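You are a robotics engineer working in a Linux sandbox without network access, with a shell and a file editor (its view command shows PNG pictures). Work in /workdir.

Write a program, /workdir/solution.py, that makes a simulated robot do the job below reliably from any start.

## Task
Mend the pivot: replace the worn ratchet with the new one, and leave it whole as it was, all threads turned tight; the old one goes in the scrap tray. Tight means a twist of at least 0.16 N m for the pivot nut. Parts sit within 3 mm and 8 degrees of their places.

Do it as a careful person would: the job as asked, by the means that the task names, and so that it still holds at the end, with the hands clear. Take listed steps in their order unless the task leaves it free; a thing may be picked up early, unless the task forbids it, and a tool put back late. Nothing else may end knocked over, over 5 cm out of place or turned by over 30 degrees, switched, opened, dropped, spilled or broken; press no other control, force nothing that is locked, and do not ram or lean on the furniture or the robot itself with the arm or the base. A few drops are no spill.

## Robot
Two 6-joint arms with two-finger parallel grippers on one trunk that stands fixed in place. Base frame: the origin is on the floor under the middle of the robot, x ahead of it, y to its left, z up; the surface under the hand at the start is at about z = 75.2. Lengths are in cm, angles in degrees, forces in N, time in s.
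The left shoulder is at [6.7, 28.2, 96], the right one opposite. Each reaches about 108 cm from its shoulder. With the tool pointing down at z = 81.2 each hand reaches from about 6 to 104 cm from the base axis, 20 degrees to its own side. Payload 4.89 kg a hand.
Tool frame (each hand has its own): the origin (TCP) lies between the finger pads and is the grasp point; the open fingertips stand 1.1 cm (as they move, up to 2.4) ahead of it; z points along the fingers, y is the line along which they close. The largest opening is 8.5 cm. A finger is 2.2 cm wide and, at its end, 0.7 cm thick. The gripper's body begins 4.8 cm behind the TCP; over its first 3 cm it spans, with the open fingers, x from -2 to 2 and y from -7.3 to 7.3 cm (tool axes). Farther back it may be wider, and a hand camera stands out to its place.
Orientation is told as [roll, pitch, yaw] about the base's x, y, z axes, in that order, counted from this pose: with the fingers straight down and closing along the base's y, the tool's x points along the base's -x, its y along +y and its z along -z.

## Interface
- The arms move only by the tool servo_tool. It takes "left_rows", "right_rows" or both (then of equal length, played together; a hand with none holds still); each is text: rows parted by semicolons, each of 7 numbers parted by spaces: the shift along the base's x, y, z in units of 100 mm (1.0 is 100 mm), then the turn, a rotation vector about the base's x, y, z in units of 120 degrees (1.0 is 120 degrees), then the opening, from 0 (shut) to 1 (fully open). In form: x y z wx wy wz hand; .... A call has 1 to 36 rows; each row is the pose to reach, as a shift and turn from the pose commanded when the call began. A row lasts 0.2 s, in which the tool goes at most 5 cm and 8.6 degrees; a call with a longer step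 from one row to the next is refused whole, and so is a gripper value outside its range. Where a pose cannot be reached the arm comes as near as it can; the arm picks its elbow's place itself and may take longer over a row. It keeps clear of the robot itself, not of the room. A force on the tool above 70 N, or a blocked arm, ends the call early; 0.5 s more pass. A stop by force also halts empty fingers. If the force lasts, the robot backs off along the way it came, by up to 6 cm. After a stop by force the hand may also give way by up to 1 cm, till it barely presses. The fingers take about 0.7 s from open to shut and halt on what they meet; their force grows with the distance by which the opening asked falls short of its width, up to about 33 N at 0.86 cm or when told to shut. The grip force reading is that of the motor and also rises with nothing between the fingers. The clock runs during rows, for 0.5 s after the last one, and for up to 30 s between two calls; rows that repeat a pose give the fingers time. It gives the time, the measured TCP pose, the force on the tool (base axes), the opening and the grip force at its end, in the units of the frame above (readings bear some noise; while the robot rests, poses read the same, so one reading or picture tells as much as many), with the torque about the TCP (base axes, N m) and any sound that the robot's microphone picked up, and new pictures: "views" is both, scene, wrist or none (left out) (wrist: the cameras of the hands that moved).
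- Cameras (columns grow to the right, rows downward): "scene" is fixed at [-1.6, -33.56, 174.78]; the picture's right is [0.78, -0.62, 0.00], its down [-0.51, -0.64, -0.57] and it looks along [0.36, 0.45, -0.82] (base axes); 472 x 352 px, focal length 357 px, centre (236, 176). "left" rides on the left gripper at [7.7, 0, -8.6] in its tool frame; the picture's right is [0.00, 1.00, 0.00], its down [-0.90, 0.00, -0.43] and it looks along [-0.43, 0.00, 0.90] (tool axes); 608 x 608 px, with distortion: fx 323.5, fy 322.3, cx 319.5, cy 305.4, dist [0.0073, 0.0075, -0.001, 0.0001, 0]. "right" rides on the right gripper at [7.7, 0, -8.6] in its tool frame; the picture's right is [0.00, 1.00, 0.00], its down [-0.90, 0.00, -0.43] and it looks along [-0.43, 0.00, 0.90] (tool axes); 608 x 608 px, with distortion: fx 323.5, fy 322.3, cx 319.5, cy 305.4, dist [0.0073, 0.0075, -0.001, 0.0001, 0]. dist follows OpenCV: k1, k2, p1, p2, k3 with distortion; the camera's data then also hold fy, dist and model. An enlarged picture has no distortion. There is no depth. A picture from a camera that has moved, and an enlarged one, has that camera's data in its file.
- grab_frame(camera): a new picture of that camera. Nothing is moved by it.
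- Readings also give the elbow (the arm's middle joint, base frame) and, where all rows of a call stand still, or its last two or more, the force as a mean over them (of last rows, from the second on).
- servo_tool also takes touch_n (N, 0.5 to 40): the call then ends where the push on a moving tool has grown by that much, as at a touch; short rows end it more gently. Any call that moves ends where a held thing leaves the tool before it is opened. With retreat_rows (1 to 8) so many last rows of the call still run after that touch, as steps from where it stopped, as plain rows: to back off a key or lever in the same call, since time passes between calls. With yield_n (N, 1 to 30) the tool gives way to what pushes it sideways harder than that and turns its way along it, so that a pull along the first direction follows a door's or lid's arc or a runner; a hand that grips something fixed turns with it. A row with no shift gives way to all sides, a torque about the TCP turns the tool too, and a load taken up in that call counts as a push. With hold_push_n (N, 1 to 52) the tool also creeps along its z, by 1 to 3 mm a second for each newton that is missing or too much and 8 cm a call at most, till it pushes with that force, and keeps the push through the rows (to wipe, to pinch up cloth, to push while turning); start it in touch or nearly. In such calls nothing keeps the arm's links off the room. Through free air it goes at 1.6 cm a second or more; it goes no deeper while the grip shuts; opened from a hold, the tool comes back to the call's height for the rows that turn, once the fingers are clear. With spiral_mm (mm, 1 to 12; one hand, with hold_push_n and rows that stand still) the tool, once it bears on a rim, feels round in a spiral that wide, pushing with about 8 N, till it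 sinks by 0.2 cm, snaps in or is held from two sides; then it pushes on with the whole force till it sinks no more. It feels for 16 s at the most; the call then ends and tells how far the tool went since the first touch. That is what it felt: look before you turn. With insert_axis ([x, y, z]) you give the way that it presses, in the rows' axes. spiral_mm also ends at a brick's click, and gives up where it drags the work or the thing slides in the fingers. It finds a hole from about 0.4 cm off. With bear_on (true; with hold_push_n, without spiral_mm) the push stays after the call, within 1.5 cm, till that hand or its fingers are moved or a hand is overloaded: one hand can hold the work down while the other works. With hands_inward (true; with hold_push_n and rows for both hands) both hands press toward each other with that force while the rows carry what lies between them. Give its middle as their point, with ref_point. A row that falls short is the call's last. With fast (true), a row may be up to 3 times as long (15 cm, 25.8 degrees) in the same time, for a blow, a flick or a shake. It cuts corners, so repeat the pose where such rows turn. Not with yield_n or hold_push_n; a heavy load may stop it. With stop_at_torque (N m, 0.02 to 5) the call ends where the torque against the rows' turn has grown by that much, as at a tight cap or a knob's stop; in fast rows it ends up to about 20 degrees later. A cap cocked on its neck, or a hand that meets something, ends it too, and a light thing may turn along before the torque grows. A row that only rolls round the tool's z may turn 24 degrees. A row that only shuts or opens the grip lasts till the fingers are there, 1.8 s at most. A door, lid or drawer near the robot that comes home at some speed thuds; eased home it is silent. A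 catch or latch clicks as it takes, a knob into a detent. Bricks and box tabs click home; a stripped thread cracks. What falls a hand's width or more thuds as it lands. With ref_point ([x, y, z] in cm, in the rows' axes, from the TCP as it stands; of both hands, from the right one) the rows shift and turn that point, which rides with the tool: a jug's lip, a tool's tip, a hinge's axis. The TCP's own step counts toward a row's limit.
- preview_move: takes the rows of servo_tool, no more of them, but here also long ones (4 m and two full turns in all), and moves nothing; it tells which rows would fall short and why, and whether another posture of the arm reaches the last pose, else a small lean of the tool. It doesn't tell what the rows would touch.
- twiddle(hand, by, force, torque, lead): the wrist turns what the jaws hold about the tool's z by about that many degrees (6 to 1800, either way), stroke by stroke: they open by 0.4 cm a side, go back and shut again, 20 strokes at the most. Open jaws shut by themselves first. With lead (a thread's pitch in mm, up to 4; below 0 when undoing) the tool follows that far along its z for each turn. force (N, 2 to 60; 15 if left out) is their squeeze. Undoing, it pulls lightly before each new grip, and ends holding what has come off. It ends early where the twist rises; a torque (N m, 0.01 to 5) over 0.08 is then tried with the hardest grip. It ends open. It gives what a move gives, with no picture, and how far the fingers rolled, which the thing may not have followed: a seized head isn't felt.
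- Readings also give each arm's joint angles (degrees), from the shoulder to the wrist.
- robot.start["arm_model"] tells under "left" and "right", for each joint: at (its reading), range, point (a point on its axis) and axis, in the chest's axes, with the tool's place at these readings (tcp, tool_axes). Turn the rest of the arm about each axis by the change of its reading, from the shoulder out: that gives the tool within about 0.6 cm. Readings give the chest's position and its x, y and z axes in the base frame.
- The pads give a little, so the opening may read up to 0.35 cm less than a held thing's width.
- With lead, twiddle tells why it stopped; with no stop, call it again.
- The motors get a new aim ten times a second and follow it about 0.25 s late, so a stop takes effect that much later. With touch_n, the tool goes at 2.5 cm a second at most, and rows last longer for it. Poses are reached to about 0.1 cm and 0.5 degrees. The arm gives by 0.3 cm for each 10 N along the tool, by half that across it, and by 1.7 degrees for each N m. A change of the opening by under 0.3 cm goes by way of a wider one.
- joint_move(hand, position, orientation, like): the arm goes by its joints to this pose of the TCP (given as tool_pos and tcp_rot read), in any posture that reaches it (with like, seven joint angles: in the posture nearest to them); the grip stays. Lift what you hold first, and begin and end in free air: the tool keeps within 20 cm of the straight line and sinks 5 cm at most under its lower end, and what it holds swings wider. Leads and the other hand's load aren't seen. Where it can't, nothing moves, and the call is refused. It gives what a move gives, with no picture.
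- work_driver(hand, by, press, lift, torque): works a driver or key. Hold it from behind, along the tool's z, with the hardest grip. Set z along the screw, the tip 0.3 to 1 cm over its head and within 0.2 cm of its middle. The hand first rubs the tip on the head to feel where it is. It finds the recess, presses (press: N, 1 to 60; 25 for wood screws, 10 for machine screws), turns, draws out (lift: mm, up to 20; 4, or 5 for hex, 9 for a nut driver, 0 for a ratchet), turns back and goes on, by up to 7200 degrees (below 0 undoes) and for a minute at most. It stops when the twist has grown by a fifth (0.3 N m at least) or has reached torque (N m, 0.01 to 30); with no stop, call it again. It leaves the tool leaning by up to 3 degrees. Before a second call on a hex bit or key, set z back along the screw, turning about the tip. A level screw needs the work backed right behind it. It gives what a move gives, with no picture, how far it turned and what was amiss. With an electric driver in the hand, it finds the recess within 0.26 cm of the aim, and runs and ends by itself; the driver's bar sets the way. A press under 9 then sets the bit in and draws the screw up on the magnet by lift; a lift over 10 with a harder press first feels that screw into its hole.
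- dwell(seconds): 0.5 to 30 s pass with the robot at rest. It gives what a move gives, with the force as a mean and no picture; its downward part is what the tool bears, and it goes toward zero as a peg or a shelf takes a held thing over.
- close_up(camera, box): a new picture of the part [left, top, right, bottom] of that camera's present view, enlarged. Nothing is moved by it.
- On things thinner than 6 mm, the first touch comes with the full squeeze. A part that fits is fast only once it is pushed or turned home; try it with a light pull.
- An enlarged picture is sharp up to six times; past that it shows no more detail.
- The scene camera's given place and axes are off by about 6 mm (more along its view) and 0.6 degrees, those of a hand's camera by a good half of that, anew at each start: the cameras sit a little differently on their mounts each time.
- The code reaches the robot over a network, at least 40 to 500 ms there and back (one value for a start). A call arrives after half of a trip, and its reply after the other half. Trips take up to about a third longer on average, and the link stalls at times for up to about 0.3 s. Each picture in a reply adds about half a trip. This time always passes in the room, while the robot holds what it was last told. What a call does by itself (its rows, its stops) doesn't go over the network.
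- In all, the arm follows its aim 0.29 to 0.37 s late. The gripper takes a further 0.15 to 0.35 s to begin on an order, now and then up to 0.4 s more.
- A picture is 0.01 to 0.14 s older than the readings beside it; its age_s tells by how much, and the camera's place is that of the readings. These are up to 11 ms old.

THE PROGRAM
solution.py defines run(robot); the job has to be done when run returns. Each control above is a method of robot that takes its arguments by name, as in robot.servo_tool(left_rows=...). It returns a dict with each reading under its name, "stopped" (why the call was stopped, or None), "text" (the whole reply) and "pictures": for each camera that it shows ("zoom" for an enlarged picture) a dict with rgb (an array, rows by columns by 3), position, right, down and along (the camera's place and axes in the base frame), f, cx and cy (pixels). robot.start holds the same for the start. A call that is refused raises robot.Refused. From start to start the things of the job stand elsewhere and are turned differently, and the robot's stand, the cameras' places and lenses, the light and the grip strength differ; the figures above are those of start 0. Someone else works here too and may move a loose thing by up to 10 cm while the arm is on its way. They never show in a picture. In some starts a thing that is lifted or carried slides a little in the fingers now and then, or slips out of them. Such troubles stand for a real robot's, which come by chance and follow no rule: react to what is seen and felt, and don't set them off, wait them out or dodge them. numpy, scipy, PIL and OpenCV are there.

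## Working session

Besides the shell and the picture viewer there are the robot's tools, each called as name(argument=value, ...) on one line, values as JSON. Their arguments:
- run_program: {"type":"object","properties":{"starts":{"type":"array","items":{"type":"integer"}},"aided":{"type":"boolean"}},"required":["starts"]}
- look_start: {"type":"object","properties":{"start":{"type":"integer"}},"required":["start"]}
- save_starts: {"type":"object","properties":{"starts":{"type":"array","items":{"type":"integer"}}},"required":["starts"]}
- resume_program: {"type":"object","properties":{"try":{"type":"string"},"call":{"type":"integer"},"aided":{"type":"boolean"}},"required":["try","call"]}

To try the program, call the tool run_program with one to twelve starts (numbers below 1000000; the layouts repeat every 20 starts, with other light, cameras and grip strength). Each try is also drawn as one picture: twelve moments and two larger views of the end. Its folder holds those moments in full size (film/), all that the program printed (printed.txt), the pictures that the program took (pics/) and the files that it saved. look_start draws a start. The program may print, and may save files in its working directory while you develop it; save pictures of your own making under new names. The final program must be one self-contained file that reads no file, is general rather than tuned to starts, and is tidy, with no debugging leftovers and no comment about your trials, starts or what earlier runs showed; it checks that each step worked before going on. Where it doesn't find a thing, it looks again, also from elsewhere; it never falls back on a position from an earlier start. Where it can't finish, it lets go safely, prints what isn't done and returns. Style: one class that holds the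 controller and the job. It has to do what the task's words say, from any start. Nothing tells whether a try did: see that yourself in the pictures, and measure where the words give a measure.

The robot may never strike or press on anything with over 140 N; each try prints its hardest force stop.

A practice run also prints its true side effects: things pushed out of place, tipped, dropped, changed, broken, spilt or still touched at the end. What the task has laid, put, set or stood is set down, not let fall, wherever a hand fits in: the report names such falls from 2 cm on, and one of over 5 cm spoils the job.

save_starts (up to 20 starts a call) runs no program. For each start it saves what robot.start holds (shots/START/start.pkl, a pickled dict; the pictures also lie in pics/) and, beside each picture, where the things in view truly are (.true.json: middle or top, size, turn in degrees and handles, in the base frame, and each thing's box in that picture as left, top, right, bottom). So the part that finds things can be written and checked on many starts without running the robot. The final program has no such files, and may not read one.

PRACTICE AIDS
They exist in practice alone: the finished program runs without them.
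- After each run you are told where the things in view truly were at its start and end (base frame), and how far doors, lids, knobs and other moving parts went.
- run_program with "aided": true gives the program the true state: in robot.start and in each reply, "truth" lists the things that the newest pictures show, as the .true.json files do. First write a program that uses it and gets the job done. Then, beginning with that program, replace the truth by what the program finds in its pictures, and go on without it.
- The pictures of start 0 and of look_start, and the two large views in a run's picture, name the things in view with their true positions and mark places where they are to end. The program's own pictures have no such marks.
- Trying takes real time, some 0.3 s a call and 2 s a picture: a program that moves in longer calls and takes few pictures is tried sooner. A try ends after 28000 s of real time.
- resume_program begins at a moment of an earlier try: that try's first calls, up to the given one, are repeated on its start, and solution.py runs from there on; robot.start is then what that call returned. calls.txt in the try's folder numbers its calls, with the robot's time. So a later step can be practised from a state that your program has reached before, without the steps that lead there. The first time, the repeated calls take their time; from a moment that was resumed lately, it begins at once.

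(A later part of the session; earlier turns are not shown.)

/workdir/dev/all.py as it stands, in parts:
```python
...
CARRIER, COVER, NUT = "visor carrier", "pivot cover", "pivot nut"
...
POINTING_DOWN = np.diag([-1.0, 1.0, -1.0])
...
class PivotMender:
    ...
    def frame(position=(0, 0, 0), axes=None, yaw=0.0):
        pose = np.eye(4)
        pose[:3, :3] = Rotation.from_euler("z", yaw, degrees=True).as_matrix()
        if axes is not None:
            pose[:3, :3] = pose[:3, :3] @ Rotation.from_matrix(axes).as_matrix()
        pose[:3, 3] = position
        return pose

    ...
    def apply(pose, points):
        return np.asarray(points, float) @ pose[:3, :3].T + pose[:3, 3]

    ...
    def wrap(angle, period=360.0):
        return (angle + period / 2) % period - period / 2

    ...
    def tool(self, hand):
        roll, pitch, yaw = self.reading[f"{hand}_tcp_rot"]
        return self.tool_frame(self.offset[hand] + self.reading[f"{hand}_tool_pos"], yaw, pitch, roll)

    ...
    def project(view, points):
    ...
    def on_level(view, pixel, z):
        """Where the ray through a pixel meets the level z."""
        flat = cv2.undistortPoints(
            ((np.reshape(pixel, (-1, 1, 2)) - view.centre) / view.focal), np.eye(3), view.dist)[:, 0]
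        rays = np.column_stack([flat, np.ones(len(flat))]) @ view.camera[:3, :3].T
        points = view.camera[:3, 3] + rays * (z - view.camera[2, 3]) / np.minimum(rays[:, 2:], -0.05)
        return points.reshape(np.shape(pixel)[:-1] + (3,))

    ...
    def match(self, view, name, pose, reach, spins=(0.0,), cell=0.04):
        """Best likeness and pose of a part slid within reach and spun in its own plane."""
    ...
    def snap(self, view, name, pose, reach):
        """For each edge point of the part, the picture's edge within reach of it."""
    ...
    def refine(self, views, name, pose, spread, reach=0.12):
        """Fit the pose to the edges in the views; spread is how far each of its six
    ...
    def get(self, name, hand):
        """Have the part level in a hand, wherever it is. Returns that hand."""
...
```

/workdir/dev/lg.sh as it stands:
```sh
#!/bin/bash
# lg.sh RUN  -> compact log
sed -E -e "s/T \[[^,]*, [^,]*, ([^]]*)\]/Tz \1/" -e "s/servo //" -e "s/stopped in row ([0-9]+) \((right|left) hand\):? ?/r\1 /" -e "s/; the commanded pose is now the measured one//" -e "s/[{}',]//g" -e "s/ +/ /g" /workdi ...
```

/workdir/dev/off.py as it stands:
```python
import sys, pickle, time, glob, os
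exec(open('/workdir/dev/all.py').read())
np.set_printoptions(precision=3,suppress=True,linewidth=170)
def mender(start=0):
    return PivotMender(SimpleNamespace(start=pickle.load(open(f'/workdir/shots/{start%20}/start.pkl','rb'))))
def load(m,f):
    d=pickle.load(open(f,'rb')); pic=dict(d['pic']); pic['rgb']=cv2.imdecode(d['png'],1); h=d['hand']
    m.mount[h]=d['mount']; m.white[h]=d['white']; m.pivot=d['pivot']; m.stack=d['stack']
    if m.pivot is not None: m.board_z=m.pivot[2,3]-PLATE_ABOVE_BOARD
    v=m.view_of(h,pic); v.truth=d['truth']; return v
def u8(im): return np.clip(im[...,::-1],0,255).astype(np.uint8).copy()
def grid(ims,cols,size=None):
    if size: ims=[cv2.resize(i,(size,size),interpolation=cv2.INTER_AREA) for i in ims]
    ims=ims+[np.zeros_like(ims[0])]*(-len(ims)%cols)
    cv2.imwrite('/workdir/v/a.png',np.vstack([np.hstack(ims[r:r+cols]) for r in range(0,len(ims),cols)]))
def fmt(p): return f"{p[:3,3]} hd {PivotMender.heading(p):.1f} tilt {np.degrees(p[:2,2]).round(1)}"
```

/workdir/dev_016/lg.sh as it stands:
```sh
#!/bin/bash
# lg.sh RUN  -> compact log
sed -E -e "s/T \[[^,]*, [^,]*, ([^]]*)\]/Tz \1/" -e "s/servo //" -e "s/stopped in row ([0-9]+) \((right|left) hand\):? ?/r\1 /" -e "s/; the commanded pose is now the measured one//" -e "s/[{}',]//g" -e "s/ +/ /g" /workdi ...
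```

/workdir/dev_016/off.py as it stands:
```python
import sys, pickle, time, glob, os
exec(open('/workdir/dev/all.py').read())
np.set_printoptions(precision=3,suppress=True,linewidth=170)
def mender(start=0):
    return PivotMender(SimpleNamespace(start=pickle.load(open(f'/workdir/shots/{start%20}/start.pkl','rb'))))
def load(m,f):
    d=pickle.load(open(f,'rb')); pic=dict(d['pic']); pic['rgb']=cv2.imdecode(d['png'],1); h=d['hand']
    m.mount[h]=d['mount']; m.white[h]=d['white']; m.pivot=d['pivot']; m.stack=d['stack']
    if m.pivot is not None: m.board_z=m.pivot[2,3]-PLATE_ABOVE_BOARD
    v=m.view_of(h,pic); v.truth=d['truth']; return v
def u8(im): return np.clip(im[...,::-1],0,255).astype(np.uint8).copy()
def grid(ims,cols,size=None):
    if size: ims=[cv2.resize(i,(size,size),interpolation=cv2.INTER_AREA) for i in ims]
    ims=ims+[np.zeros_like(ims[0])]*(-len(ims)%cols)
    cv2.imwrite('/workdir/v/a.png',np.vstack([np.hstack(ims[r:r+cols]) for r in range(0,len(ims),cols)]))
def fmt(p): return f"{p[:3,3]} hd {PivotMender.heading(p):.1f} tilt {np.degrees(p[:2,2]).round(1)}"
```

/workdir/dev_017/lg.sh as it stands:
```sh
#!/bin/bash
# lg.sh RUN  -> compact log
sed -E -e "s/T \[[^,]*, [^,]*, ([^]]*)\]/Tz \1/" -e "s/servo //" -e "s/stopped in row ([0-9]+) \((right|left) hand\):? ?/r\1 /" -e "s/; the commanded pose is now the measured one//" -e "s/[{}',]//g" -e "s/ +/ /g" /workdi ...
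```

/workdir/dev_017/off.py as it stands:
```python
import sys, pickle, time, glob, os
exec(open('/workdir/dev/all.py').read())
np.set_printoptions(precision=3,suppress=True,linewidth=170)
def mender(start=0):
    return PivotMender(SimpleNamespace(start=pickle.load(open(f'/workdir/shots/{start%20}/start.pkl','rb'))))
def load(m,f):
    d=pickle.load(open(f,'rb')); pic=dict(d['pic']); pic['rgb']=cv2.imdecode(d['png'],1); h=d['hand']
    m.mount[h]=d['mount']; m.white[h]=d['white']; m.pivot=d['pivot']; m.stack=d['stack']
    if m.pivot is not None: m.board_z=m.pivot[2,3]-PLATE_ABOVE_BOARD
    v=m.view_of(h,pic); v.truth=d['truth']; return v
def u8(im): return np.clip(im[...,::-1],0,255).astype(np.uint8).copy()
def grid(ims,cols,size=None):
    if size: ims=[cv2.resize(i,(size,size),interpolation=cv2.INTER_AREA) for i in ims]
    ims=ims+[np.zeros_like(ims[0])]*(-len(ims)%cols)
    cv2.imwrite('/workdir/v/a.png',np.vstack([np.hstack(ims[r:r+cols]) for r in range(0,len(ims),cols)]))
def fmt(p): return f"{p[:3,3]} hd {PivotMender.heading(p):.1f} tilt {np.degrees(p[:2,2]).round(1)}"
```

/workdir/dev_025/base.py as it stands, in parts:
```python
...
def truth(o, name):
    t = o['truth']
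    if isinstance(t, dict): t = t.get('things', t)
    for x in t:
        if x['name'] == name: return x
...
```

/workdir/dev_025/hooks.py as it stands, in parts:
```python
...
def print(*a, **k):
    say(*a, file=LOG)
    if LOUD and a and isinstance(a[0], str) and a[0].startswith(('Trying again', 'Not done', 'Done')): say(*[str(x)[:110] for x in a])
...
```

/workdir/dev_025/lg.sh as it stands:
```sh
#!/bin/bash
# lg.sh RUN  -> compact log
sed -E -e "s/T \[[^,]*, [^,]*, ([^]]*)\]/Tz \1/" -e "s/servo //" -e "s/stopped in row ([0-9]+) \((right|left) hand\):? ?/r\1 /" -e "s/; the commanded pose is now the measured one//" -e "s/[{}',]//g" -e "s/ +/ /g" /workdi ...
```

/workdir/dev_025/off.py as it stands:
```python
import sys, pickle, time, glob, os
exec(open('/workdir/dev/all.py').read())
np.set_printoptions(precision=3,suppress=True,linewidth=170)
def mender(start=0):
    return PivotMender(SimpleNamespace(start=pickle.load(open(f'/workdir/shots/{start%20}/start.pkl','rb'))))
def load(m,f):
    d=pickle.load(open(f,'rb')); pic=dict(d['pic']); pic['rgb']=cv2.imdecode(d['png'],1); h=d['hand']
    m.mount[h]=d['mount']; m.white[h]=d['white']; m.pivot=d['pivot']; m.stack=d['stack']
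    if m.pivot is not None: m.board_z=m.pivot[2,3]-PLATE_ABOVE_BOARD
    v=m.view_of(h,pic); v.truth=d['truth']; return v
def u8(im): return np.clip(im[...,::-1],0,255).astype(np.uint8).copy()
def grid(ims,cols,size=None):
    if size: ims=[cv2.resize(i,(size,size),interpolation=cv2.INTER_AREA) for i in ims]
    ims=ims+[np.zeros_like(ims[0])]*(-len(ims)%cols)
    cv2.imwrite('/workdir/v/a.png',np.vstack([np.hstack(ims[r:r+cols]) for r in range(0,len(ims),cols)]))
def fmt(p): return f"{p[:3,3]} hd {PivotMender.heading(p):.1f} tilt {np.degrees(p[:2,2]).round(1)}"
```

```bash
cd /workdir; dev/lg.sh 027_start23 230 | sed -n '/step 11/,$p' | head -62
```

```text
===== step 11: put on the nut and turn it tight
#241 t=526 r [43.07 3.65 112.16] [0.1 -0.2 89.7] F [0.9 -0.1 0.2] Tz 0.01 o 8.52 g 0.0 
 see v[242] stud and guide pin: match 0.76 support 0.85 [ 42.888 -0.655 103.083] hd 90.0 tilt [0.9 1.1] 
#243 t=531 r [58.58 -48.27 111.9] [0.2 -0.3 89.7] F [0.5 0.3 0.2] Tz -0.01 o 4.65 g 0.0 
#244 t=533 r [58.36 -48.31 88.13] [-0.2 -0.2 90.2] F [0.3 0.0 -1.4] Tz 0.0 o 4.65 g 0.1 
 see v[245] pivot nut: match 0.81 support 0.76 [ 58.371 -48.329 74.873] hd 89.7 tilt [-0.5 1.7] (truth [58.4 -48.4 75.5] 113.0 0)
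#246 t=537 r [58.42 -48.34 81.31] [-0.2 -0.2 90.2] F [-0.1 0.1 -0.3] Tz 0.02 o 3.73 g 0.0 touch_n: 8.0 
 see v[245 247] pivot nut: match 0.76 support 0.76 [ 58.355 -48.305 74.789] hd 89.7 tilt [0.2 1.7] (truth [58.4 -48.4 75.5] 113.0 0)
#248 t=539 r [58.45 -48.4 78.85] [0.2 0.1 89.7] F [-0.1 0.8 -0.4] Tz -0.01 o 3.73 g 0.1 touch_n: 8.0 
#249 t=542 r [58.41 -48.33 77.29] [0.2 0.1 89.7] F [-0.8 -0.1 0.6] Tz 0.01 o 3.73 g 0.1 touch_n: 4.0 
#250 t=543 r [58.44 -48.32 77.4] [0.1 0.0 90.2] F [0.2 -0.4 3.1] Tz 0.03 o 2.41 g 33.3 
#251 t=545 r [58.42 -48.39 79.11] [0.2 0.1 90.2] F [-0.4 -0.3 -0.2] Tz 0.03 o 2.41 g 33.9 touch_n: 8.0 
#252 t=550 r [43.23 -0.6 110.6] [0.6 1.1 90.1] F [0.5 -0.2 0.4] Tz 0.0 o 2.41 g 33.2 
#253 t=551 r [43.14 -0.52 110.63] [0.6 1.2 90.1] F [0.1 -0.2 0.6] Tz 0.01 o 2.41 g 33.7 
 see v[254] pivot nut: match 0.70 support 0.73 [ 43.05 -0.79 108.393] hd 89.6 tilt [0.7 3.7] in tool [-0.286 0.009 -2.245] hd -0.5 tilt [ 2.6 -0.1] (truth [43.1 -0.7 108.8] 113.0 1)
#255 t=553 r [43.06 -0.37 109.52] [0.6 1.2 90.1] F [0.3 1.0 -0.5] Tz 0.01 o 2.41 g 34.0 
#256 t=555 r [42.98 -0.3 109.04] [0.6 1.2 90.1] F [0.4 -0.5 1.0] Tz -0.02 o 2.41 g 34.4 touch_n: 3.0 STOP r6 touch 
#257 t=556 r [43.02 -0.44 108.74] [0.6 1.2 90.0] F [-0.2 -1.6 -0.5] Tz -0.02 o 2.41 g 33.6 touch_n: 5.0 STOP r5 touch 
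#258 t=558 r [42.89 -0.25 109.01] [0.5 1.1 90.1] F [-1.7 -0.6 6.2] Tz -0.03 o 2.41 g 34.0 touch_n: 8.0 STOP r3 touch 
#259 t=560 r [42.89 -0.25 109.01] [0.6 1.2 90.1] F [0.0 0.0 -0.2] Tz 0.07 o 3.5 g 0.0 
Trying again: the pivot nut sticks.
#260 t=560 r [42.94 -0.35 111.64] [0.6 1.2 90.1] F [0.8 -0.4 0.1] Tz 0.04 o 3.5 g 0.1 
#261 t=562 r [43.04 0.83 112.24] [0.1 0.1 90.1] F [-0.1 -0.1 -0.3] Tz 0.01 o 5.6 g 0.0 
 see v[262] pivot nut: match 0.40 support 0.42 [ 42.867 -0.305 106.651] hd 90.0 tilt [0.9 1.2] (truth [42.9 0.0 106.9] 124.0 38)
#263 t=566 r [36.03 -31.99 119.69] [0.3 -0.3 -0.2] F [0.2 -0.1 -0.5] Tz -0.01 o 5.6 g 0.1 
#264 t=569 l [22.89 1.29 112.01] [0.3 0.2 -89.9] F [0.7 -0.2 -1.2] Tz -0.02 o 8.53 g 0.0 
 see v[266] pivot nut: match 0.60 support 0.31 [ 25.379 -12.267 75.532] hd 0.1 tilt [-1.7 5.1] (truth [42.9 0.0 106.9] 124.0 38)
 see v[267] pivot nut: match 0.55 support 0.39 [ 25.9 -19.45 74.425] hd 0.0 tilt [-0.6 5.3] (truth [42.9 0.0 106.9] 124.0 38)
 see v[268] pivot nut: match 0.54 support 0.40 [47.369 18.29 74.274] hd -0.1 tilt [-4. -1.9] (truth [42.9 0.0 106.9] 124.0 38)
 see v[269] pivot nut: match 0.50 support 0.29 [47.508 0.704 76.184] hd 0.0 tilt [-0.2 0.7] (truth [42.9 0.0 106.9] 124.0 38)
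#270 t=574 l [35.95 31.99 120.13] [-0.2 -0.1 0.4] F [0.2 0.3 -0.3] Tz 0.07 o 8.53 g 0.1 
#271 t=577 r [23.06 -2.6 111.66] [0.2 0.3 90.0] F [0.3 -0.2 -0.5] Tz 0.02 o 8.51 g 0.1 
 see v[273] pivot nut: match 0.79 support 0.47 [ 25.741 -11.955 75.636] hd 0.0 tilt [ 0. -0.7] (truth [42.9 0.0 106.9] 124.0 38)
 plan pivot nut [-17.146 -11.3 -27.447] right 89.98857073733018 30.0
#274 t=582 r [43.05 3.71 112.15] [0.4 0.1 89.8] F [-0.1 -0.1 0.4] Tz 0.02 o 8.51 g 0.0 
 see v[275] stud and guide pin: match 0.59 support 0.69 [ 42.989 -0.753 103.083] hd 90.0 tilt [0.9 1.1] 
#276 t=585 r [25.92 -17.95 111.8] [-0.3 -30.4 90.1] F [0.4 0.0 -1.0] Tz -0.02 o 4.58 g 0.1 
#277 t=596 r [25.82 -18.06 87.86] [0.0 -30.2 90.1] F [-0.1 0.3 -0.3] Tz 0.02 o 4.58 g 0.0 touch_n: 8.0 
 see v[278] pivot nut: match 0.45 support 0.42 [ 25.467 -11.457 74.873] hd 0.2 tilt [ 3.8 -6.9] (truth [42.9 0.0 106.9] 124.0 38)
Trying again: the pivot nut is not where it was.
#279 t=597 r [25.85 -18.63 88.8] [0.1 -30.0 89.9] F [0.9 -0.1 0.2] Tz 0.03 o 4.58 g 0.0 
#280 t=599 r [25.8 -18.67 111.67] [0.2 -29.9 89.8] F [-0.8 0.3 0.1] Tz 0.0 o 4.58 g 0.0 
#281 t=601 r [28.06 -19.77 111.88] [0.0 0.2 89.9] F [0.0 0.1 0.2] Tz 0.03 o 8.52 g 0.1 
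 see v[283] pivot nut: match 0.66 support 0.40 [ 26.222 -18.769 74.831] hd 0.0 tilt [-2.8 1.1] (truth [42.9 0.0 106.9] 124.0 38)
 see v[284] pivot nut: match 0.68 support 0.46 [ 36.784 -19.953 75.262] hd -0.0 tilt [-3.5 -0.9] (truth [42.9 0.0 106.9] 124.0 38)
 plan pivot nut [ -6.205 -19.2 -27.821] right 89.988558974292 12.0
#285 t=607 r [42.98 3.8 112.12] [0.0 0.3 89.9] F [0.0 -0.7 -0.6] Tz -0.06 o 8.52 g 0.2 
 see v[286] stud and guide pin: match 0.57 support 0.68 [ 42.93 -0.727 103.084] hd 90.0 tilt [0.9 1.1] 
#287 t=610 r [36.73 -22.44 111.58] [0.0 -12.0 90.1] F [-0.6 0.2 1.0] Tz 0.0 o 4.62 g 0.0 
#288 t=620 r [36.84 -22.6 88.57] [0.0 -12.1 90.1] F [-0.4 0.3 -0.6] Tz 0.02 o 4.62 g 0.1 touch_n: 8.0 
 see v[289] pivot nut: match 0.53 support 0.43 [ 36.654 -19.927 75.292] hd -0.1 tilt [-4.2 -3.5] (truth [42.9 0.0 106.9] 124.0 38)
#290 t=624 r [36.73 -20.98 81.81] [0.0 -12.1 90.1] F [0.7 0.0 1.2] Tz 0.03 o 3.71 g 0.0 touch_n: 8.0 
 see v[289 291] pivot nut: match 0.44 support 0.39 [ 36.659 -19.758 75.252] hd -0.2 tilt [-5.2 -7.7] (truth [42.9 0.0 106.9] 124.0 38)
#292 t=628 r [36.77 -22.5 88.65] [-0.1 -12.1 90.1] F [0.5 -0.6 0.6] Tz 0.02 o 3.71 g 0.0 touch_n: 8.0 
 see v[293] pivot nut: match 0.55 support 0.45 [ 36.655 -19.861 75.277] hd -0.1 tilt [-4.4 -5.5] (truth [42.9 0.0 106.9] 124.0 38)
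#294 t=632 r [36.76 -20.4 79.52] [0.0 -12.1 90.1] F [1.2 -1.6 -0.1] Tz -0.03 o 3.71 g 0.0 touch_n: 8.0 
#295 t=635 r [36.82 -20.18 78.27] [0.0 -12.1 90.1] F [0.6 0.2 0.1] Tz -0.03 o 3.71 g 0.0 touch_n: 4.0 STOP r9 touch 
Trying again: a finger met something beside the pivot nut.
#296 t=637 r [36.79 -22.32 88.8] [-0.1 -12.1 90.1] F [1.3 -0.8 0.3] Tz 0.0 o 3.71 g 0.0 
#297 t=640 r [36.78 -22.59 111.86] [-0.1 -12.1 90.1] F [-0.7 0.0 -0.1] Tz -0.01 o 3.71 g 0.0 
#298 t=642 r [27.9 -19.86 111.83] [0.0 -0.2 89.6] F [0.8 0.2 -0.2] Tz 0.01 o 8.47 g 0.2 
 see v[300] pivot nut: match 0.66 support 0.43 [ 26.251 -18.742 74.632] hd -0.0 tilt [-4.3 -0.4] (truth [42.9 0.0 106.9] 124.0 38)
```

```bash
cd /workdir; grep -h "Trying" runs/027_start2[04]/log.txt; dev/lg.sh 027_start20 230 | sed -n '/step 11/,$p' | head -75
```

```text
Trying again: the visor carrier does not show level between the fingers.
===== step 11: put on the nut and turn it tight
#263 t=594 r [42.91 8.85 112.18] [-0.3 0.2 90.8] F [0.0 0.4 0.0] Tz 0.01 o 8.52 g 0.0 
 see v[264] stud and guide pin: match 0.79 support 0.87 [ 42.804 4.371 103.071] hd 90.8 tilt [1. 0.9] 
#265 t=599 r [57.3 -43.55 111.91] [0.0 0.1 89.9] F [-1.0 0.2 -0.2] Tz 0.0 o 4.63 g 0.2 
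#266 t=602 r [57.35 -43.44 88.33] [0.0 0.2 89.9] F [-0.2 -0.3 -0.5] Tz 0.01 o 4.57 g 0.0 
 see v[267] pivot nut: match 0.82 support 0.77 [ 57.201 -43.551 74.763] hd 90.1 tilt [-0.1 2.3] (truth [57.3 -43.5 75.5] 113.0 0)
#268 t=606 r [57.26 -43.56 81.17] [-0.1 0.2 89.9] F [0.0 -0.7 -0.6] Tz 0.02 o 3.71 g 0.1 touch_n: 8.0 
 see v[267 269] pivot nut: match 0.83 support 0.70 [ 57.217 -43.803 75.316] hd 90.1 tilt [-0.2 5.5] (truth [57.3 -43.5 75.5] 113.0 0)
#270 t=608 r [57.24 -43.76 79.34] [0.2 -0.3 89.9] F [-0.2 0.0 -1.5] Tz 0.02 o 3.71 g 0.0 touch_n: 8.0 
#271 t=610 r [57.24 -43.79 77.67] [0.2 -0.3 89.9] F [0.5 0.4 0.5] Tz 0.04 o 3.71 g 0.0 touch_n: 4.0 
#272 t=611 r [57.26 -43.81 77.68] [0.0 0.2 89.9] F [-0.4 -1.0 -0.4] Tz 0.02 o 2.39 g 32.6 
#273 t=614 r [57.26 -43.82 79.56] [0.0 0.2 89.9] F [-0.5 -0.1 0.5] Tz 0.0 o 2.39 g 32.5 touch_n: 8.0 
#274 t=619 r [43.02 4.44 110.16] [0.9 0.9 90.6] F [0.6 0.0 -0.6] Tz 0.0 o 2.39 g 32.8 
#275 t=620 r [43.03 4.41 110.24] [0.9 0.9 90.6] F [-0.1 0.0 0.5] Tz 0.01 o 2.39 g 32.7 
 see v[276] pivot nut: match 0.63 support 0.73 [ 42.936 4.557 107.977] hd 90.9 tilt [0.4 4. ] in tool [ 0.187 -0.007 -2.266] hd 0.2 tilt [3. 0.3] (truth [43.0 4.8 108.4] 113.0 1)
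#277 t=622 r [42.96 4.28 109.47] [0.9 0.9 90.6] F [-0.5 -1.2 -0.5] Tz 0.01 o 2.39 g 32.6 
#278 t=624 r [42.96 4.29 109.08] [0.9 0.9 90.6] F [-1.3 0.8 0.2] Tz 0.01 o 2.39 g 32.3 touch_n: 3.0 STOP r6 touch 
#279 t=625 r [42.92 4.26 109.08] [0.9 0.9 90.6] F [-0.4 0.4 0.3] Tz 0.01 o 2.39 g 33.1 touch_n: 5.0 STOP r4 touch 
#280 t=626 r [42.99 4.29 110.15] [0.9 0.9 90.6] F [0.7 0.5 0.5] Tz 0.01 o 2.39 g 32.9 touch_n: 8.0 
#281 t=628 r [42.85 8.99 112.2] [0.1 -0.1 91.3] F [-0.1 -0.5 0.0] Tz 0.04 o 2.39 g 32.8 
#282 t=629 r [42.92 8.92 112.2] [0.1 -0.2 90.8] F [-0.5 0.0 -0.3] Tz 0.0 o 2.39 g 32.3 
 see v[283] stud and guide pin: match 0.88 support 0.92 [ 42.813 4.366 103.071] hd 90.8 tilt [1. 0.9] 
#284 t=630 r [43.03 4.4 110.05] [1.3 0.7 90.8] F [-0.7 0.1 -0.5] Tz -0.03 o 2.39 g 32.6 
#285 t=631 r [42.96 4.39 110.14] [1.1 1.2 90.8] F [-0.3 0.4 -0.4] Tz 0.03 o 2.39 g 32.8 
 see v[286] pivot nut: match 0.61 support 0.73 [ 42.838 4.533 107.835] hd 91.0 tilt [0.7 3.8] in tool [ 0.206 -0.006 -2.277] hd 0.2 tilt [2.5 0.2] (truth [42.9 4.7 108.2] 113.0 2)
#287 t=633 r [42.96 4.29 109.44] [1.1 1.2 90.8] F [-0.4 -0.2 0.0] Tz 0.0 o 2.39 g 32.6 
#288 t=635 r [43.0 4.16 108.9] [1.1 1.3 90.8] F [0.3 -1.9 -0.8] Tz -0.01 o 2.39 g 32.9 touch_n: 3.0 STOP r8 touch 
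#289 t=637 r [43.02 4.16 108.77] [1.1 1.3 90.8] F [0.0 -2.1 0.0] Tz -0.01 o 2.39 g 32.8 touch_n: 5.0 STOP r5 touch 
 fitted pivot nut seat 2.7 [-0.116 -0.037 3.407]
#290 t=642 r [42.99 4.36 108.73] [-0.9 -1.1 -121.5] F [-0.4 2.5 0.8] Tz 0.01 o 2.39 g 33.0 stop_at_torque: 0.2 
#291 t=643 r [43.02 4.27 108.78] [-1.1 -1.1 -121.5] F [-0.4 2.0 -0.5] Tz 0.01 o 2.39 g 33.0 touch_n: 3.0 STOP r5 touch 
#292 t=645 r [42.96 4.14 108.74] [-0.2 -1.1 -121.5] F [-0.4 -0.1 0.1] Tz 0.01 o 3.53 g 0.1 
#293 t=646 r [42.96 4.24 110.12] [-0.2 -1.1 -121.5] F [-0.1 -0.4 0.6] Tz -0.03 o 3.53 g 0.0 
#294 t=648 r [42.98 4.27 111.85] [-0.2 -1.1 -121.5] F [-0.4 0.0 0.0] Tz -0.01 o 5.62 g 0.0 
#295 t=653 r [42.96 5.53 112.21] [0.2 -0.1 42.6] F [0.0 0.3 -0.2] Tz 0.01 o 5.66 g 0.1 
#296 t=655 r [42.9 5.93 112.3] [0.2 -0.4 90.8] F [0.1 0.3 0.3] Tz 0.01 o 5.59 g 0.1 
 see v[297] pivot nut: match 0.83 support 0.75 [ 42.921 4.098 106.484] hd 90.8 tilt [1. 0.8] (truth [43.0 4.3 106.8] -99.0 1)
#298 t=657 r [43.04 4.15 110.68] [1.3 0.7 90.7] F [0.3 0.3 0.6] Tz 0.03 o 3.72 g 0.1 touch_n: 8.0 
#299 t=660 r [43.03 4.16 109.11] [1.3 0.7 90.7] F [0.6 -0.5 0.4] Tz -0.01 o 3.72 g 0.1 touch_n: 4.0 
#300 t=662 r [43.03 4.15 109.11] [1.1 -1.1 -179.0] F [-0.8 -0.1 -1.0] Tz 0.01 o 3.6 g 0.0 
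#301 t=663 r [42.99 4.22 109.09] [1.1 -1.1 -178.9] F [-0.6 2.6 0.7] Tz 0.02 o 2.56 g 33.1 
#302 t=665 r [43.03 4.13 109.07] [1.6 -0.8 158.4] F [0.2 -0.3 0.1] Tz -0.04 o 3.65 g 0.0 
#303 t=666 r [43.03 4.17 109.09] [1.5 -0.8 158.3] F [0.0 2.2 0.4] Tz -0.03 o 2.57 g 33.1 
#304 t=668 r [43.03 4.17 109.09] [1.4 -0.1 135.7] F [0.0 0.5 1.1] Tz 0.0 o 3.6 g 0.2 
#305 t=669 r [43.05 4.18 109.1] [1.4 -0.1 135.7] F [1.1 0.7 0.1] Tz 0.06 o 2.58 g 33.3 
#306 t=673 r [43.0 4.25 108.98] [-0.5 -1.4 -121.5] F [-1.9 2.4 0.4] Tz 0.01 o 2.51 g 33.1 stop_at_torque: 0.12 
#307 t=677 r [43.03 4.16 109.03] [0.9 -1.2 -166.5] F [-0.9 -1.8 0.0] Tz 0.03 o 3.59 g 0.1 
#308 t=678 r [43.0 4.25 109.01] [0.8 -1.3 -166.9] F [-0.6 2.2 -0.9] Tz 0.04 o 2.53 g 33.0 
#309 t=682 r [43.0 4.22 108.87] [-0.7 -1.4 -121.5] F [-0.7 3.1 0.2] Tz 0.01 o 2.38 g 33.1 stop_at_torque: 0.12 
#310 t=686 r [43.05 4.17 108.88] [0.6 -1.2 -166.2] F [-0.4 -0.3 0.5] Tz -0.01 o 3.62 g 0.0 
#311 t=688 r [42.99 4.22 108.86] [0.5 -1.2 -166.7] F [-0.8 1.9 -0.1] Tz 0.02 o 2.4 g 32.9 
#312 t=692 r [42.93 4.17 108.75] [-0.4 -1.2 -121.2] F [-1.1 2.2 0.0] Tz 0.06 o 2.4 g 32.6 stop_at_torque: 0.12 
#313 t=696 r [43.03 4.06 108.77] [0.6 -1.4 -166.5] F [-0.1 0.0 -0.7] Tz 0.0 o 3.62 g 0.1 
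#314 t=697 r [43.0 4.16 108.79] [0.5 -1.4 -166.6] F [-1.4 3.1 -0.1] Tz 0.03 o 2.41 g 32.5 
#315 t=702 r [42.97 4.18 108.65] [-0.7 -1.3 -121.8] F [-0.3 2.0 0.0] Tz 0.03 o 2.41 g 32.9 stop_at_torque: 0.12 
#316 t=706 r [43.04 4.12 108.72] [1.0 -1.3 -166.8] F [0.5 0.2 -0.1] Tz 0.01 o 3.65 g 0.0 
#317 t=707 r [43.0 4.21 108.75] [0.9 -1.3 -166.8] F [-1.7 3.3 0.6] Tz 0.03 o 2.38 g 32.2 
#318 t=711 r [42.97 4.18 108.6] [-0.5 -1.3 -121.5] F [-0.7 1.7 -0.6] Tz 0.03 o 2.38 g 33.1 stop_at_torque: 0.12 
#319 t=715 r [42.99 4.11 108.61] [0.8 -1.2 -166.7] F [0.1 0.1 0.3] Tz -0.03 o 3.63 g 0.0 
#320 t=717 r [42.96 4.17 108.64] [0.7 -1.3 -166.7] F [-0.7 1.8 0.4] Tz -0.04 o 2.41 g 33.3 
#321 t=721 r [43.0 4.2 108.47] [-0.6 -1.3 -121.8] F [-0.8 2.8 -0.3] Tz 0.04 o 2.41 g 32.7 stop_at_torque: 0.12 
#322 t=725 r [43.07 4.14 108.53] [0.7 -1.3 -166.6] F [0.4 0.4 -0.3] Tz 0.0 o 3.65 g 0.0 
#323 t=726 r [43.03 4.21 108.54] [0.6 -1.3 -166.7] F [-2.2 2.5 0.3] Tz 0.05 o 2.4 g 32.5 
#324 t=730 r [43.03 4.25 108.48] [1.1 0.8 78.7] F [0.7 0.6 0.0] Tz -0.1 o 2.4 g 32.8 stop_at_torque: 0.12 STOP r15 the torque grew by the amount asked 
#325 t=732 r [43.08 4.22 108.5] [1.3 -1.1 169.2] F [0.7 -0.3 -0.3] Tz -0.02 o 3.61 g 0.1 
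#326 t=733 r [43.03 4.07 108.47] [1.4 -1.0 169.1] F [0.3 0.2 0.3] Tz 0.01 o 3.61 g 0.1 
#327 t=734 r [42.98 4.17 108.46] [1.3 -1.0 169.1] F [-1.6 2.2 0.0] Tz -0.01 o 2.38 g 33.4 
#328 t=736 r [43.01 4.21 108.45] [1.3 -1.1 169.1] F [-0.1 2.5 8.3] Tz 0.01 o 2.38 g 33.2 
#329 t=737 r [43.01 4.21 108.44] [1.2 -0.8 160.4] F [0.3 2.1 8.1] Tz 0.16 o 2.38 g 32.8 
#330 t=738 dwell r [43.01 4.21 108.44] [1.2 -0.7 160.2] F [0.5 2.4 9.2] Tz 0.07 o 2.38 g 32.3 seconds: 0.5 
#331 t=740 dwell r [43.0 4.19 108.44] [1.2 -0.9 160.2] F [0.2 3.5 8.1] Tz -0.03 o 2.38 g 32.8 seconds: 0.5 
 twist 0.068 height 2.807
#332 t=741 r [43.03 4.22 108.42] [1.4 -0.7 151.7] F [0.0 3.2 5.8] Tz 0.24 o 2.38 g 32.2 
#333 t=742 dwell r [43.03 4.22 108.42] [1.4 -0.6 151.4] F [0.4 2.7 6.1] Tz 0.15 o 2.38 g 32.9 seconds: 0.5 
#334 t=743 dwell r [42.99 4.18 108.43] [1.4 -0.6 151.3] F [0.1 1.6 7.1] Tz 0.07 o 2.38 g 32.9 seconds: 0.5 
```

```bash
cd /workdir; python3 - <<'E'
import cv2, numpy as np
fs=['027_start20/o269.jpg','027_start20/o276.jpg','027_start23/o254.jpg','027_start23/o247.jpg','027_start23/o262.jpg','027_start20/o297.jpg']
ims=[cv2.resize(cv2.imread('runs/'+f),(600,600)) for f in fs]
cv2.imwrite('v/a.png',np.vstack([np.hstack(ims[:3]),np.hstack(ims[3:])]))
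E
for r in runs/019_start* runs/025_start* runs/027_start* runs/017_start*; do grep -h "pivot nut: .*in tool" $r/log.txt | sed -E "s/ +/ /g; s/.*match/m/; s/hd [-0-9.]+ //g" | sed "s|^|$(basename $r) |"; done | cut -c1-190
```

```text
019_start1 m 0.77 support 0.69 [ 48.224 -0.582 108.045] tilt [1. 3.4] in tool [-0.109 -0.002 -2.415] tilt [2.5 0.1] ('truth', [48.1, -0.5, 108.6], 114.0, 1)
019_start5 m 0.76 support 0.69 [ 48.025 -0.606 107.947] tilt [0.8 3.3] in tool [ 0.027 0.004 -2.429] tilt [2.5 0.5] ('truth', [48.1, -0.7, 108.5], 112.0, 1)
019_start6 m 0.84 support 0.69 [ 47.904 -10.744 107.76 ] tilt [0.9 4.1] in tool [ 0.034 0. -2.438] tilt [3.2 0.5] ('truth', [48.0, -10.7, 108.3], -158.0, 2)
019_start7 m 0.68 support 0.73 [ 43.261 -0.545 108.24 ] tilt [0.8 3.3] in tool [-0.154 -0.008 -2.29 ] tilt [2.6 0.3] ('truth', [43.2, -0.5, 108.7], 114.0, 1)
019_start8 m 0.78 support 0.69 [ 47.879 4.507 107.624] tilt [0.2 4.4] in tool [-0.073 -0.007 -2.436] tilt [3.4 0.5] ('truth', [48.0, 4.5, 108.2], 114.0, 1)
019_start9 m 0.74 support 0.71 [ 48.048 -0.726 108.11 ] tilt [0.1 3.8] in tool [-0.145 -0.031 -2.293] tilt [3.1 1.1] ('truth', [48.0, -0.5, 108.5], 113.0, 1)
025_start10 m 0.74 support 0.70 [ 48.041 4.554 107.914] tilt [1. 3.4] in tool [-0.041 0.01 -2.455] tilt [2.8 0.2] ('truth', [48.0, 4.5, 108.5], 112.0, 1)
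025_start2 m 0.71 support 0.70 [ 48.088 -10.556 108.468] tilt [0.7 3.6] in tool [-0.021 0.001 -2.02 ] tilt [2.8 0.4] ('truth', [48.0, -10.5, 108.9], -155.0, 1)
027_start20 m 0.63 support 0.73 [ 42.936 4.557 107.977] tilt [0.4 4. ] in tool [ 0.187 -0.007 -2.266] tilt [3. 0.3] ('truth', [43.0, 4.8, 108.4], 113.0, 1)
027_start20 m 0.61 support 0.73 [ 42.838 4.533 107.835] tilt [0.7 3.8] in tool [ 0.206 -0.006 -2.277] tilt [2.5 0.2] ('truth', [42.9, 4.7, 108.2], 113.0, 2)
027_start23 m 0.70 support 0.73 [ 43.05 -0.79 108.393] tilt [0.7 3.7] in tool [-0.286 0.009 -2.245] tilt [ 2.6 -0.1] ('truth', [43.1, -0.7, 108.8], 113.0, 1)
027_start24 m 0.73 support 0.71 [ 47.861 4.498 108.071] tilt [0.8 3.9] in tool [-0.107 -0.01 -2.407] tilt [2.9 0.4] ('truth', [47.9, 4.5, 108.6], 112.0, 2)
027_start24 m 0.73 support 0.71 [ 48.008 4.536 107.997] tilt [0.3 3.9] in tool [-0.12 -0.021 -2.392] tilt [2.9 1.1] ('truth', [48.0, 4.5, 108.5], 112.0, 2)
017_start0 m 0.67 support 0.71 [ 42.583 8.438 109.712] tilt [0.1 2.2] in tool [-0.132 0.009 -2.393] tilt [ 2.1 -0.2] ('truth', [42.6, 8.5, 110.2], 116.0, 0)
017_start0 m 0.68 support 0.73 [ 42.542 8.63 109.885] tilt [0.2 2.6] in tool [-0.185 0.011 -2.335] tilt [ 2.5 -0.3] ('truth', [42.6, 8.8, 110.3], 116.0, 1)
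017_start1 m 0.72 support 0.69 [ 47.919 3.894 109.646] tilt [-1.6 3.5] in tool [-0.062 -0.007 -2.555] tilt [3.7 1.2] ('truth', [47.8, 4.0, 110.2], 117.0, 0)
017_start10 m 0.76 support 0.69 [ 47.918 9.246 109.623] tilt [-0.5 2.5] in tool [ 0.12 -0.002 -2.482] tilt [2.7 0.6] ('truth', [47.9, 9.1, 110.2], 113.0, 0)
017_start11 m 0.70 support 0.69 [ 48.055 3.757 109.638] tilt [0.1 2.5] in tool [-0.026 -0.023 -2.439] tilt [2.7 0.1] ('truth', [48.1, 3.8, 110.2], 111.0, 0)
017_start2 m 0.72 support 0.70 [ 47.84 -5.799 109.739] tilt [-0. 2.2] in tool [-0.029 0.011 -2.355] tilt [2.2 0.1] ('truth', [47.8, -5.8, 110.4], -153.0, 0)
017_start3 m 0.67 support 0.74 [ 42.947 3.714 109.633] tilt [-0.5 2.3] in tool [-0.241 0.007 -2.464] tilt [2.4 0.3] ('truth', [42.9, 3.8, 110.1], 112.0, 0)
017_start3 m 0.70 support 0.73 [ 43.153 3.921 109.678] tilt [-0.2 2.3] in tool [-0.258 0.007 -2.45 ] tilt [2.7 0.2] ('truth', [43.1, 3.9, 110.1], 112.0, 0)
017_start6 m 0.78 support 0.69 [ 47.83 -5.915 109.423] tilt [0.1 2.4] in tool [-0.021 0.022 -2.479] tilt [ 2.8 -0.1] ('truth', [47.9, -5.9, 110.0], -158.0, 0)
017_start7 m 0.67 support 0.71 [ 43.009 4.185 109.824] tilt [0.5 2. ] in tool [ 0.004 0.018 -2.413] tilt [ 1.9 -0.2] ('truth', [42.9, 4.2, 110.4], 114.0, 0)
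017_start8 m 0.72 support 0.68 [ 48.125 8.573 109.879] tilt [-0.4 3. ] in tool [ 0.025 -0.013 -2.486] tilt [2.9 0.5] ('truth', [48.2, 8.6, 110.5], 112.0, 0)
```

View /workdir/v/a.png

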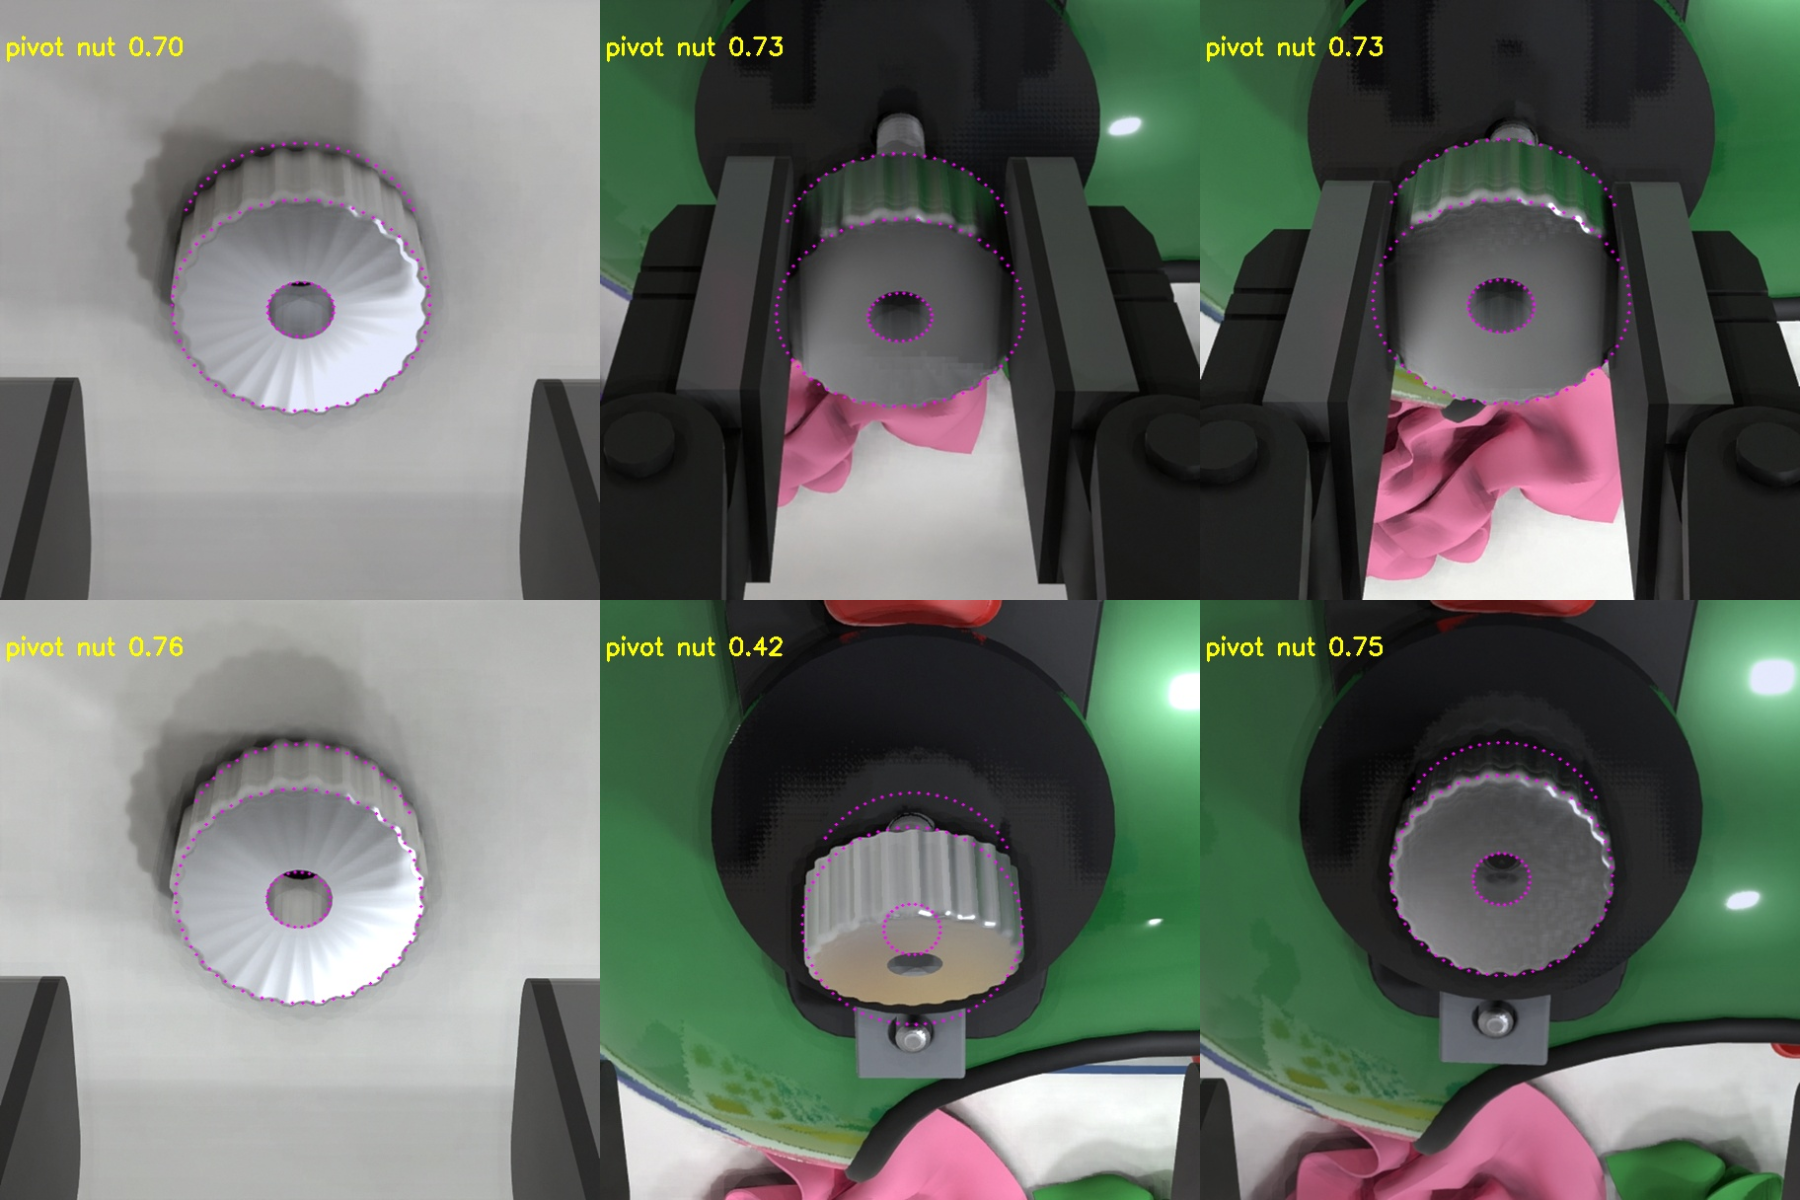

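```bash
cd /workdir; grep -E "^#25[0-9] " runs/027_start23/log.txt | cut -c1-330; grep -E "^#(27[6-9]|28[0-9]|29[0-2]) " runs/027_start20/log.txt | cut -c1-200
cat > dev/t18.py <<'E'
exec(open('/workdir/dev/off.py').read())
import re
m=mender(0)
rows=[]
for d in sorted(glob.glob('/workdir/runs/019_start*')+glob.glob('/workdir/runs/027_start*')+glob.glob('/workdir/runs/025_start*')):
    for l in open(d+'/log.txt'):
        g=re.match(r'   see v\[(?:\d+, )?(\d+)\] pivot nut: match ([\d.]+) support ([\d.]+) \[ *([-\d.]+) +([-\d.]+) +([-\d.]+) *\]',l)
        if not g or float(g[3])<0.6 or int(g[1])<50: continue
        v=load(m,f'{d}/v{int(g[1]):03d}.pkl'); t=v.truth.get(NUT)
        if not t or t['tilt']>2: continue
        c=np.array(t['centre']); est=np.array([float(g[i]) for i in (4,5,6)])
        if np.linalg.norm(est[:2]-c[:2])>0.6: continue
        kind='hand' if 'in tool' in l else 'stud' if c[2]>100 else 'table'
        axes=np.eye(3) if kind=='table' else m.pivot[:3,:3] if kind=='stud' else v.tool[:3,:3]@POINTING_DOWN
        z=74.97 if kind=='table' and c[2]<75.8 else c[2]-0.55
        top=m.on_level(v,m.project(v,est+[0,0.03,1.1]),z+1.1)
        pose=m.frame(top,axes)@m.frame((0,0,-1.1))
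        pose=m.refine([v],NUT,pose,(1,1,0.001,0.01,0.01,0.01))[1]
        eye=m.apply(np.linalg.inv(pose),v.camera[:3,3]); az=np.arctan2(eye[1],eye[0]); el=np.degrees(np.arctan2(np.hypot(*eye[:2]),eye[2]))
        s=m.snap(v,NUT,pose,0.12)
        # residual in the part plane, radially
        inv=np.linalg.inv(pose); cam=m.apply(inv,v.camera[:3,3])
        far=m.apply(inv,m.on_level(v,s.found,v.camera[2,3]-10)); hit=cam+(far-cam)*((s.points[:,2]-cam[2])/(far[:,2]-cam[2]))[:,None]
        r0=np.hypot(*s.points[:,:2].T); r=np.hypot(*hit[:,:2].T)-r0; a=np.abs(m.wrap(np.degrees(np.arctan2(s.points[:,1],s.points[:,0])-az)))
        top_=(s.points[:,2]>1)&(r0>1); bore=r0<1; bot=s.points[:,2]<0.5
        f=lambda k: np.median(r[k]) if k.any() else np.nan
        rows.append((kind,el,np.linalg.norm(eye),f(top_&(a<45)),f(top_&(abs(a-90)<30)),f(top_&(a>135)),f(bot&(a<45)),f(bore&(a<45)),f(bore&(abs(a-90)<45)),f(bore&(a>135))))
for kind in ('hand','stud','table'):
    A=np.array([r[1:] for r in rows if r[0]==kind])
    for lo,hi in ((0,22),(22,30),(30,60)):
        B=A[(A[:,0]>lo)&(A[:,0]<=hi)]
        if len(B): print(kind,len(B),'el,dist | top near, side, far | bottom | bore near side far',np.nanmean(B,0).round(3),'sd',np.nanstd(B,0)[2:].round(3))
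E
python3 dev/t18.py
```

```text
#250 t=543 servo r [58.44, -48.32, 77.4] [0.1, 0.0, 90.2] F [0.2, -0.4, 3.1] T [0.01, -0.03, 0.03] o 2.41 g 33.3   
#251 t=545 servo r [58.42, -48.39, 79.11] [0.2, 0.1, 90.2] F [-0.4, -0.3, -0.2] T [0.05, 0.02, 0.03] o 2.41 g 33.9 {'touch_n': 8.0}  
#252 t=550 servo r [43.23, -0.6, 110.6] [0.6, 1.1, 90.1] F [0.5, -0.2, 0.4] T [0.02, 0.03, 0.0] o 2.41 g 33.2   
#253 t=551 servo r [43.14, -0.52, 110.63] [0.6, 1.2, 90.1] F [0.1, -0.2, 0.6] T [0.05, -0.05, 0.01] o 2.41 g 33.7   
#255 t=553 servo r [43.06, -0.37, 109.52] [0.6, 1.2, 90.1] F [0.3, 1.0, -0.5] T [-0.01, -0.01, 0.01] o 2.41 g 34.0   
#256 t=555 servo r [42.98, -0.3, 109.04] [0.6, 1.2, 90.1] F [0.4, -0.5, 1.0] T [0.02, 0.02, -0.02] o 2.41 g 34.4 {'touch_n': 3.0} STOP stopped in row 6 (right hand): touch 
#257 t=556 servo r [43.02, -0.44, 108.74] [0.6, 1.2, 90.0] F [-0.2, -1.6, -0.5] T [-0.01, 0.03, -0.02] o 2.41 g 33.6 {'touch_n': 5.0} STOP stopped in row 5 (right hand): touch 
#258 t=558 servo r [42.89, -0.25, 109.01] [0.5, 1.1, 90.1] F [-1.7, -0.6, 6.2] T [-0.02, 0.02, -0.03] o 2.41 g 34.0 {'touch_n': 8.0} STOP stopped in row 3 (right hand): touch 
#259 t=560 servo r [42.89, -0.25, 109.01] [0.6, 1.2, 90.1] F [0.0, 0.0, -0.2] T [0.0, 0.0, 0.07] o 3.5 g 0.0   
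#277 t=622 servo r [42.96, 4.28, 109.47] [0.9, 0.9, 90.6] F [-0.5, -1.2, -0.5] T [0.02, 0.0, 0.01] o 2.39 g 32.6   
#278 t=624 servo r [42.96, 4.29, 109.08] [0.9, 0.9, 90.6] F [-1.3, 0.8, 0.2] T [0.0, 0.0, 0.01] o 2.39 g 32.3 {'touch_n': 3.0} STOP stopped in row 6 (right hand): touch 
#279 t=625 servo r [42.92, 4.26, 109.08] [0.9, 0.9, 90.6] F [-0.4, 0.4, 0.3] T [-0.02, -0.01, 0.01] o 2.39 g 33.1 {'touch_n': 5.0} STOP stopped in row 4 (right hand): touch 
#280 t=626 servo r [42.99, 4.29, 110.15] [0.9, 0.9, 90.6] F [0.7, 0.5, 0.5] T [-0.03, 0.02, 0.01] o 2.39 g 32.9 {'touch_n': 8.0}  
#281 t=628 servo r [42.85, 8.99, 112.2] [0.1, -0.1, 91.3] F [-0.1, -0.5, 0.0] T [0.0, 0.0, 0.04] o 2.39 g 32.8   
#282 t=629 servo r [42.92, 8.92, 112.2] [0.1, -0.2, 90.8] F [-0.5, 0.0, -0.3] T [-0.01, -0.03, 0.0] o 2.39 g 32.3   
#284 t=630 servo r [43.03, 4.4, 110.05] [1.3, 0.7, 90.8] F [-0.7, 0.1, -0.5] T [-0.06, -0.03, -0.03] o 2.39 g 32.6   
#285 t=631 servo r [42.96, 4.39, 110.14] [1.1, 1.2, 90.8] F [-0.3, 0.4, -0.4] T [0.0, -0.03, 0.03] o 2.39 g 32.8   
#287 t=633 servo r [42.96, 4.29, 109.44] [1.1, 1.2, 90.8] F [-0.4, -0.2, 0.0] T [-0.01, 0.02, 0.0] o 2.39 g 32.6   
#288 t=635 servo r [43.0, 4.16, 108.9] [1.1, 1.3, 90.8] F [0.3, -1.9, -0.8] T [-0.04, 0.0, -0.01] o 2.39 g 32.9 {'touch_n': 3.0} STOP stopped in row 8 (right hand): touch 
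#289 t=637 servo r [43.02, 4.16, 108.77] [1.1, 1.3, 90.8] F [0.0, -2.1, 0.0] T [-0.03, -0.04, -0.01] o 2.39 g 32.8 {'touch_n': 5.0} STOP stopped in row 5 (right hand): touch 
#290 t=642 servo r [42.99, 4.36, 108.73] [-0.9, -1.1, -121.5] F [-0.4, 2.5, 0.8] T [0.2, 0.13, 0.01] o 2.39 g 33.0 {'stop_at_torque': 0.2}  
#291 t=643 servo r [43.02, 4.27, 108.78] [-1.1, -1.1, -121.5] F [-0.4, 2.0, -0.5] T [0.06, 0.04, 0.01] o 2.39 g 33.0 {'touch_n': 3.0} STOP stopped in row 5 (right hand): touch 
#292 t=645 servo r [42.96, 4.14, 108.74] [-0.2, -1.1, -121.5] F [-0.4, -0.1, 0.1] T [0.04, 0.05, 0.01] o 3.53 g 0.1   
hand 13 el,dist | top near, side, far | bottom | bore near side far [35.058 13.43  -0.028 -0.039 -0.029  0.039  0.001  0.007  0.013] sd [0.022 0.019 0.011 0.008 0.003 0.001 0.003]
stud 10 el,dist | top near, side, far | bottom | bore near side far [23.65  15.807  0.034 -0.    -0.014  0.017  0.003  0.008  0.013] sd [0.01  0.006 0.007 0.01  0.004 0.001 0.003]
table 19 el,dist | top near, side, far | bottom | bore near side far [18.928 27.998 -0.018 -0.001 -0.03  -0.002 -0.001  0.004  0.009] sd [0.026 0.009 0.012 0.007 0.002 0.003 0.003]
table 33 el,dist | top near, side, far | bottom | bore near side far [27.01  16.867 -0.039 -0.007 -0.039  0.002  0.003  0.008  0.012] sd [0.009 0.006 0.005 0.003 0.002 0.001 0.003]
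table 4 el,dist | top near, side, far | bottom | bore near side far [41.441 18.321 -0.033 -0.019 -0.031  0.007  0.006  0.011  0.015] sd [0.01  0.009 0.01  0.009 0.005 0.004 0.003]
```

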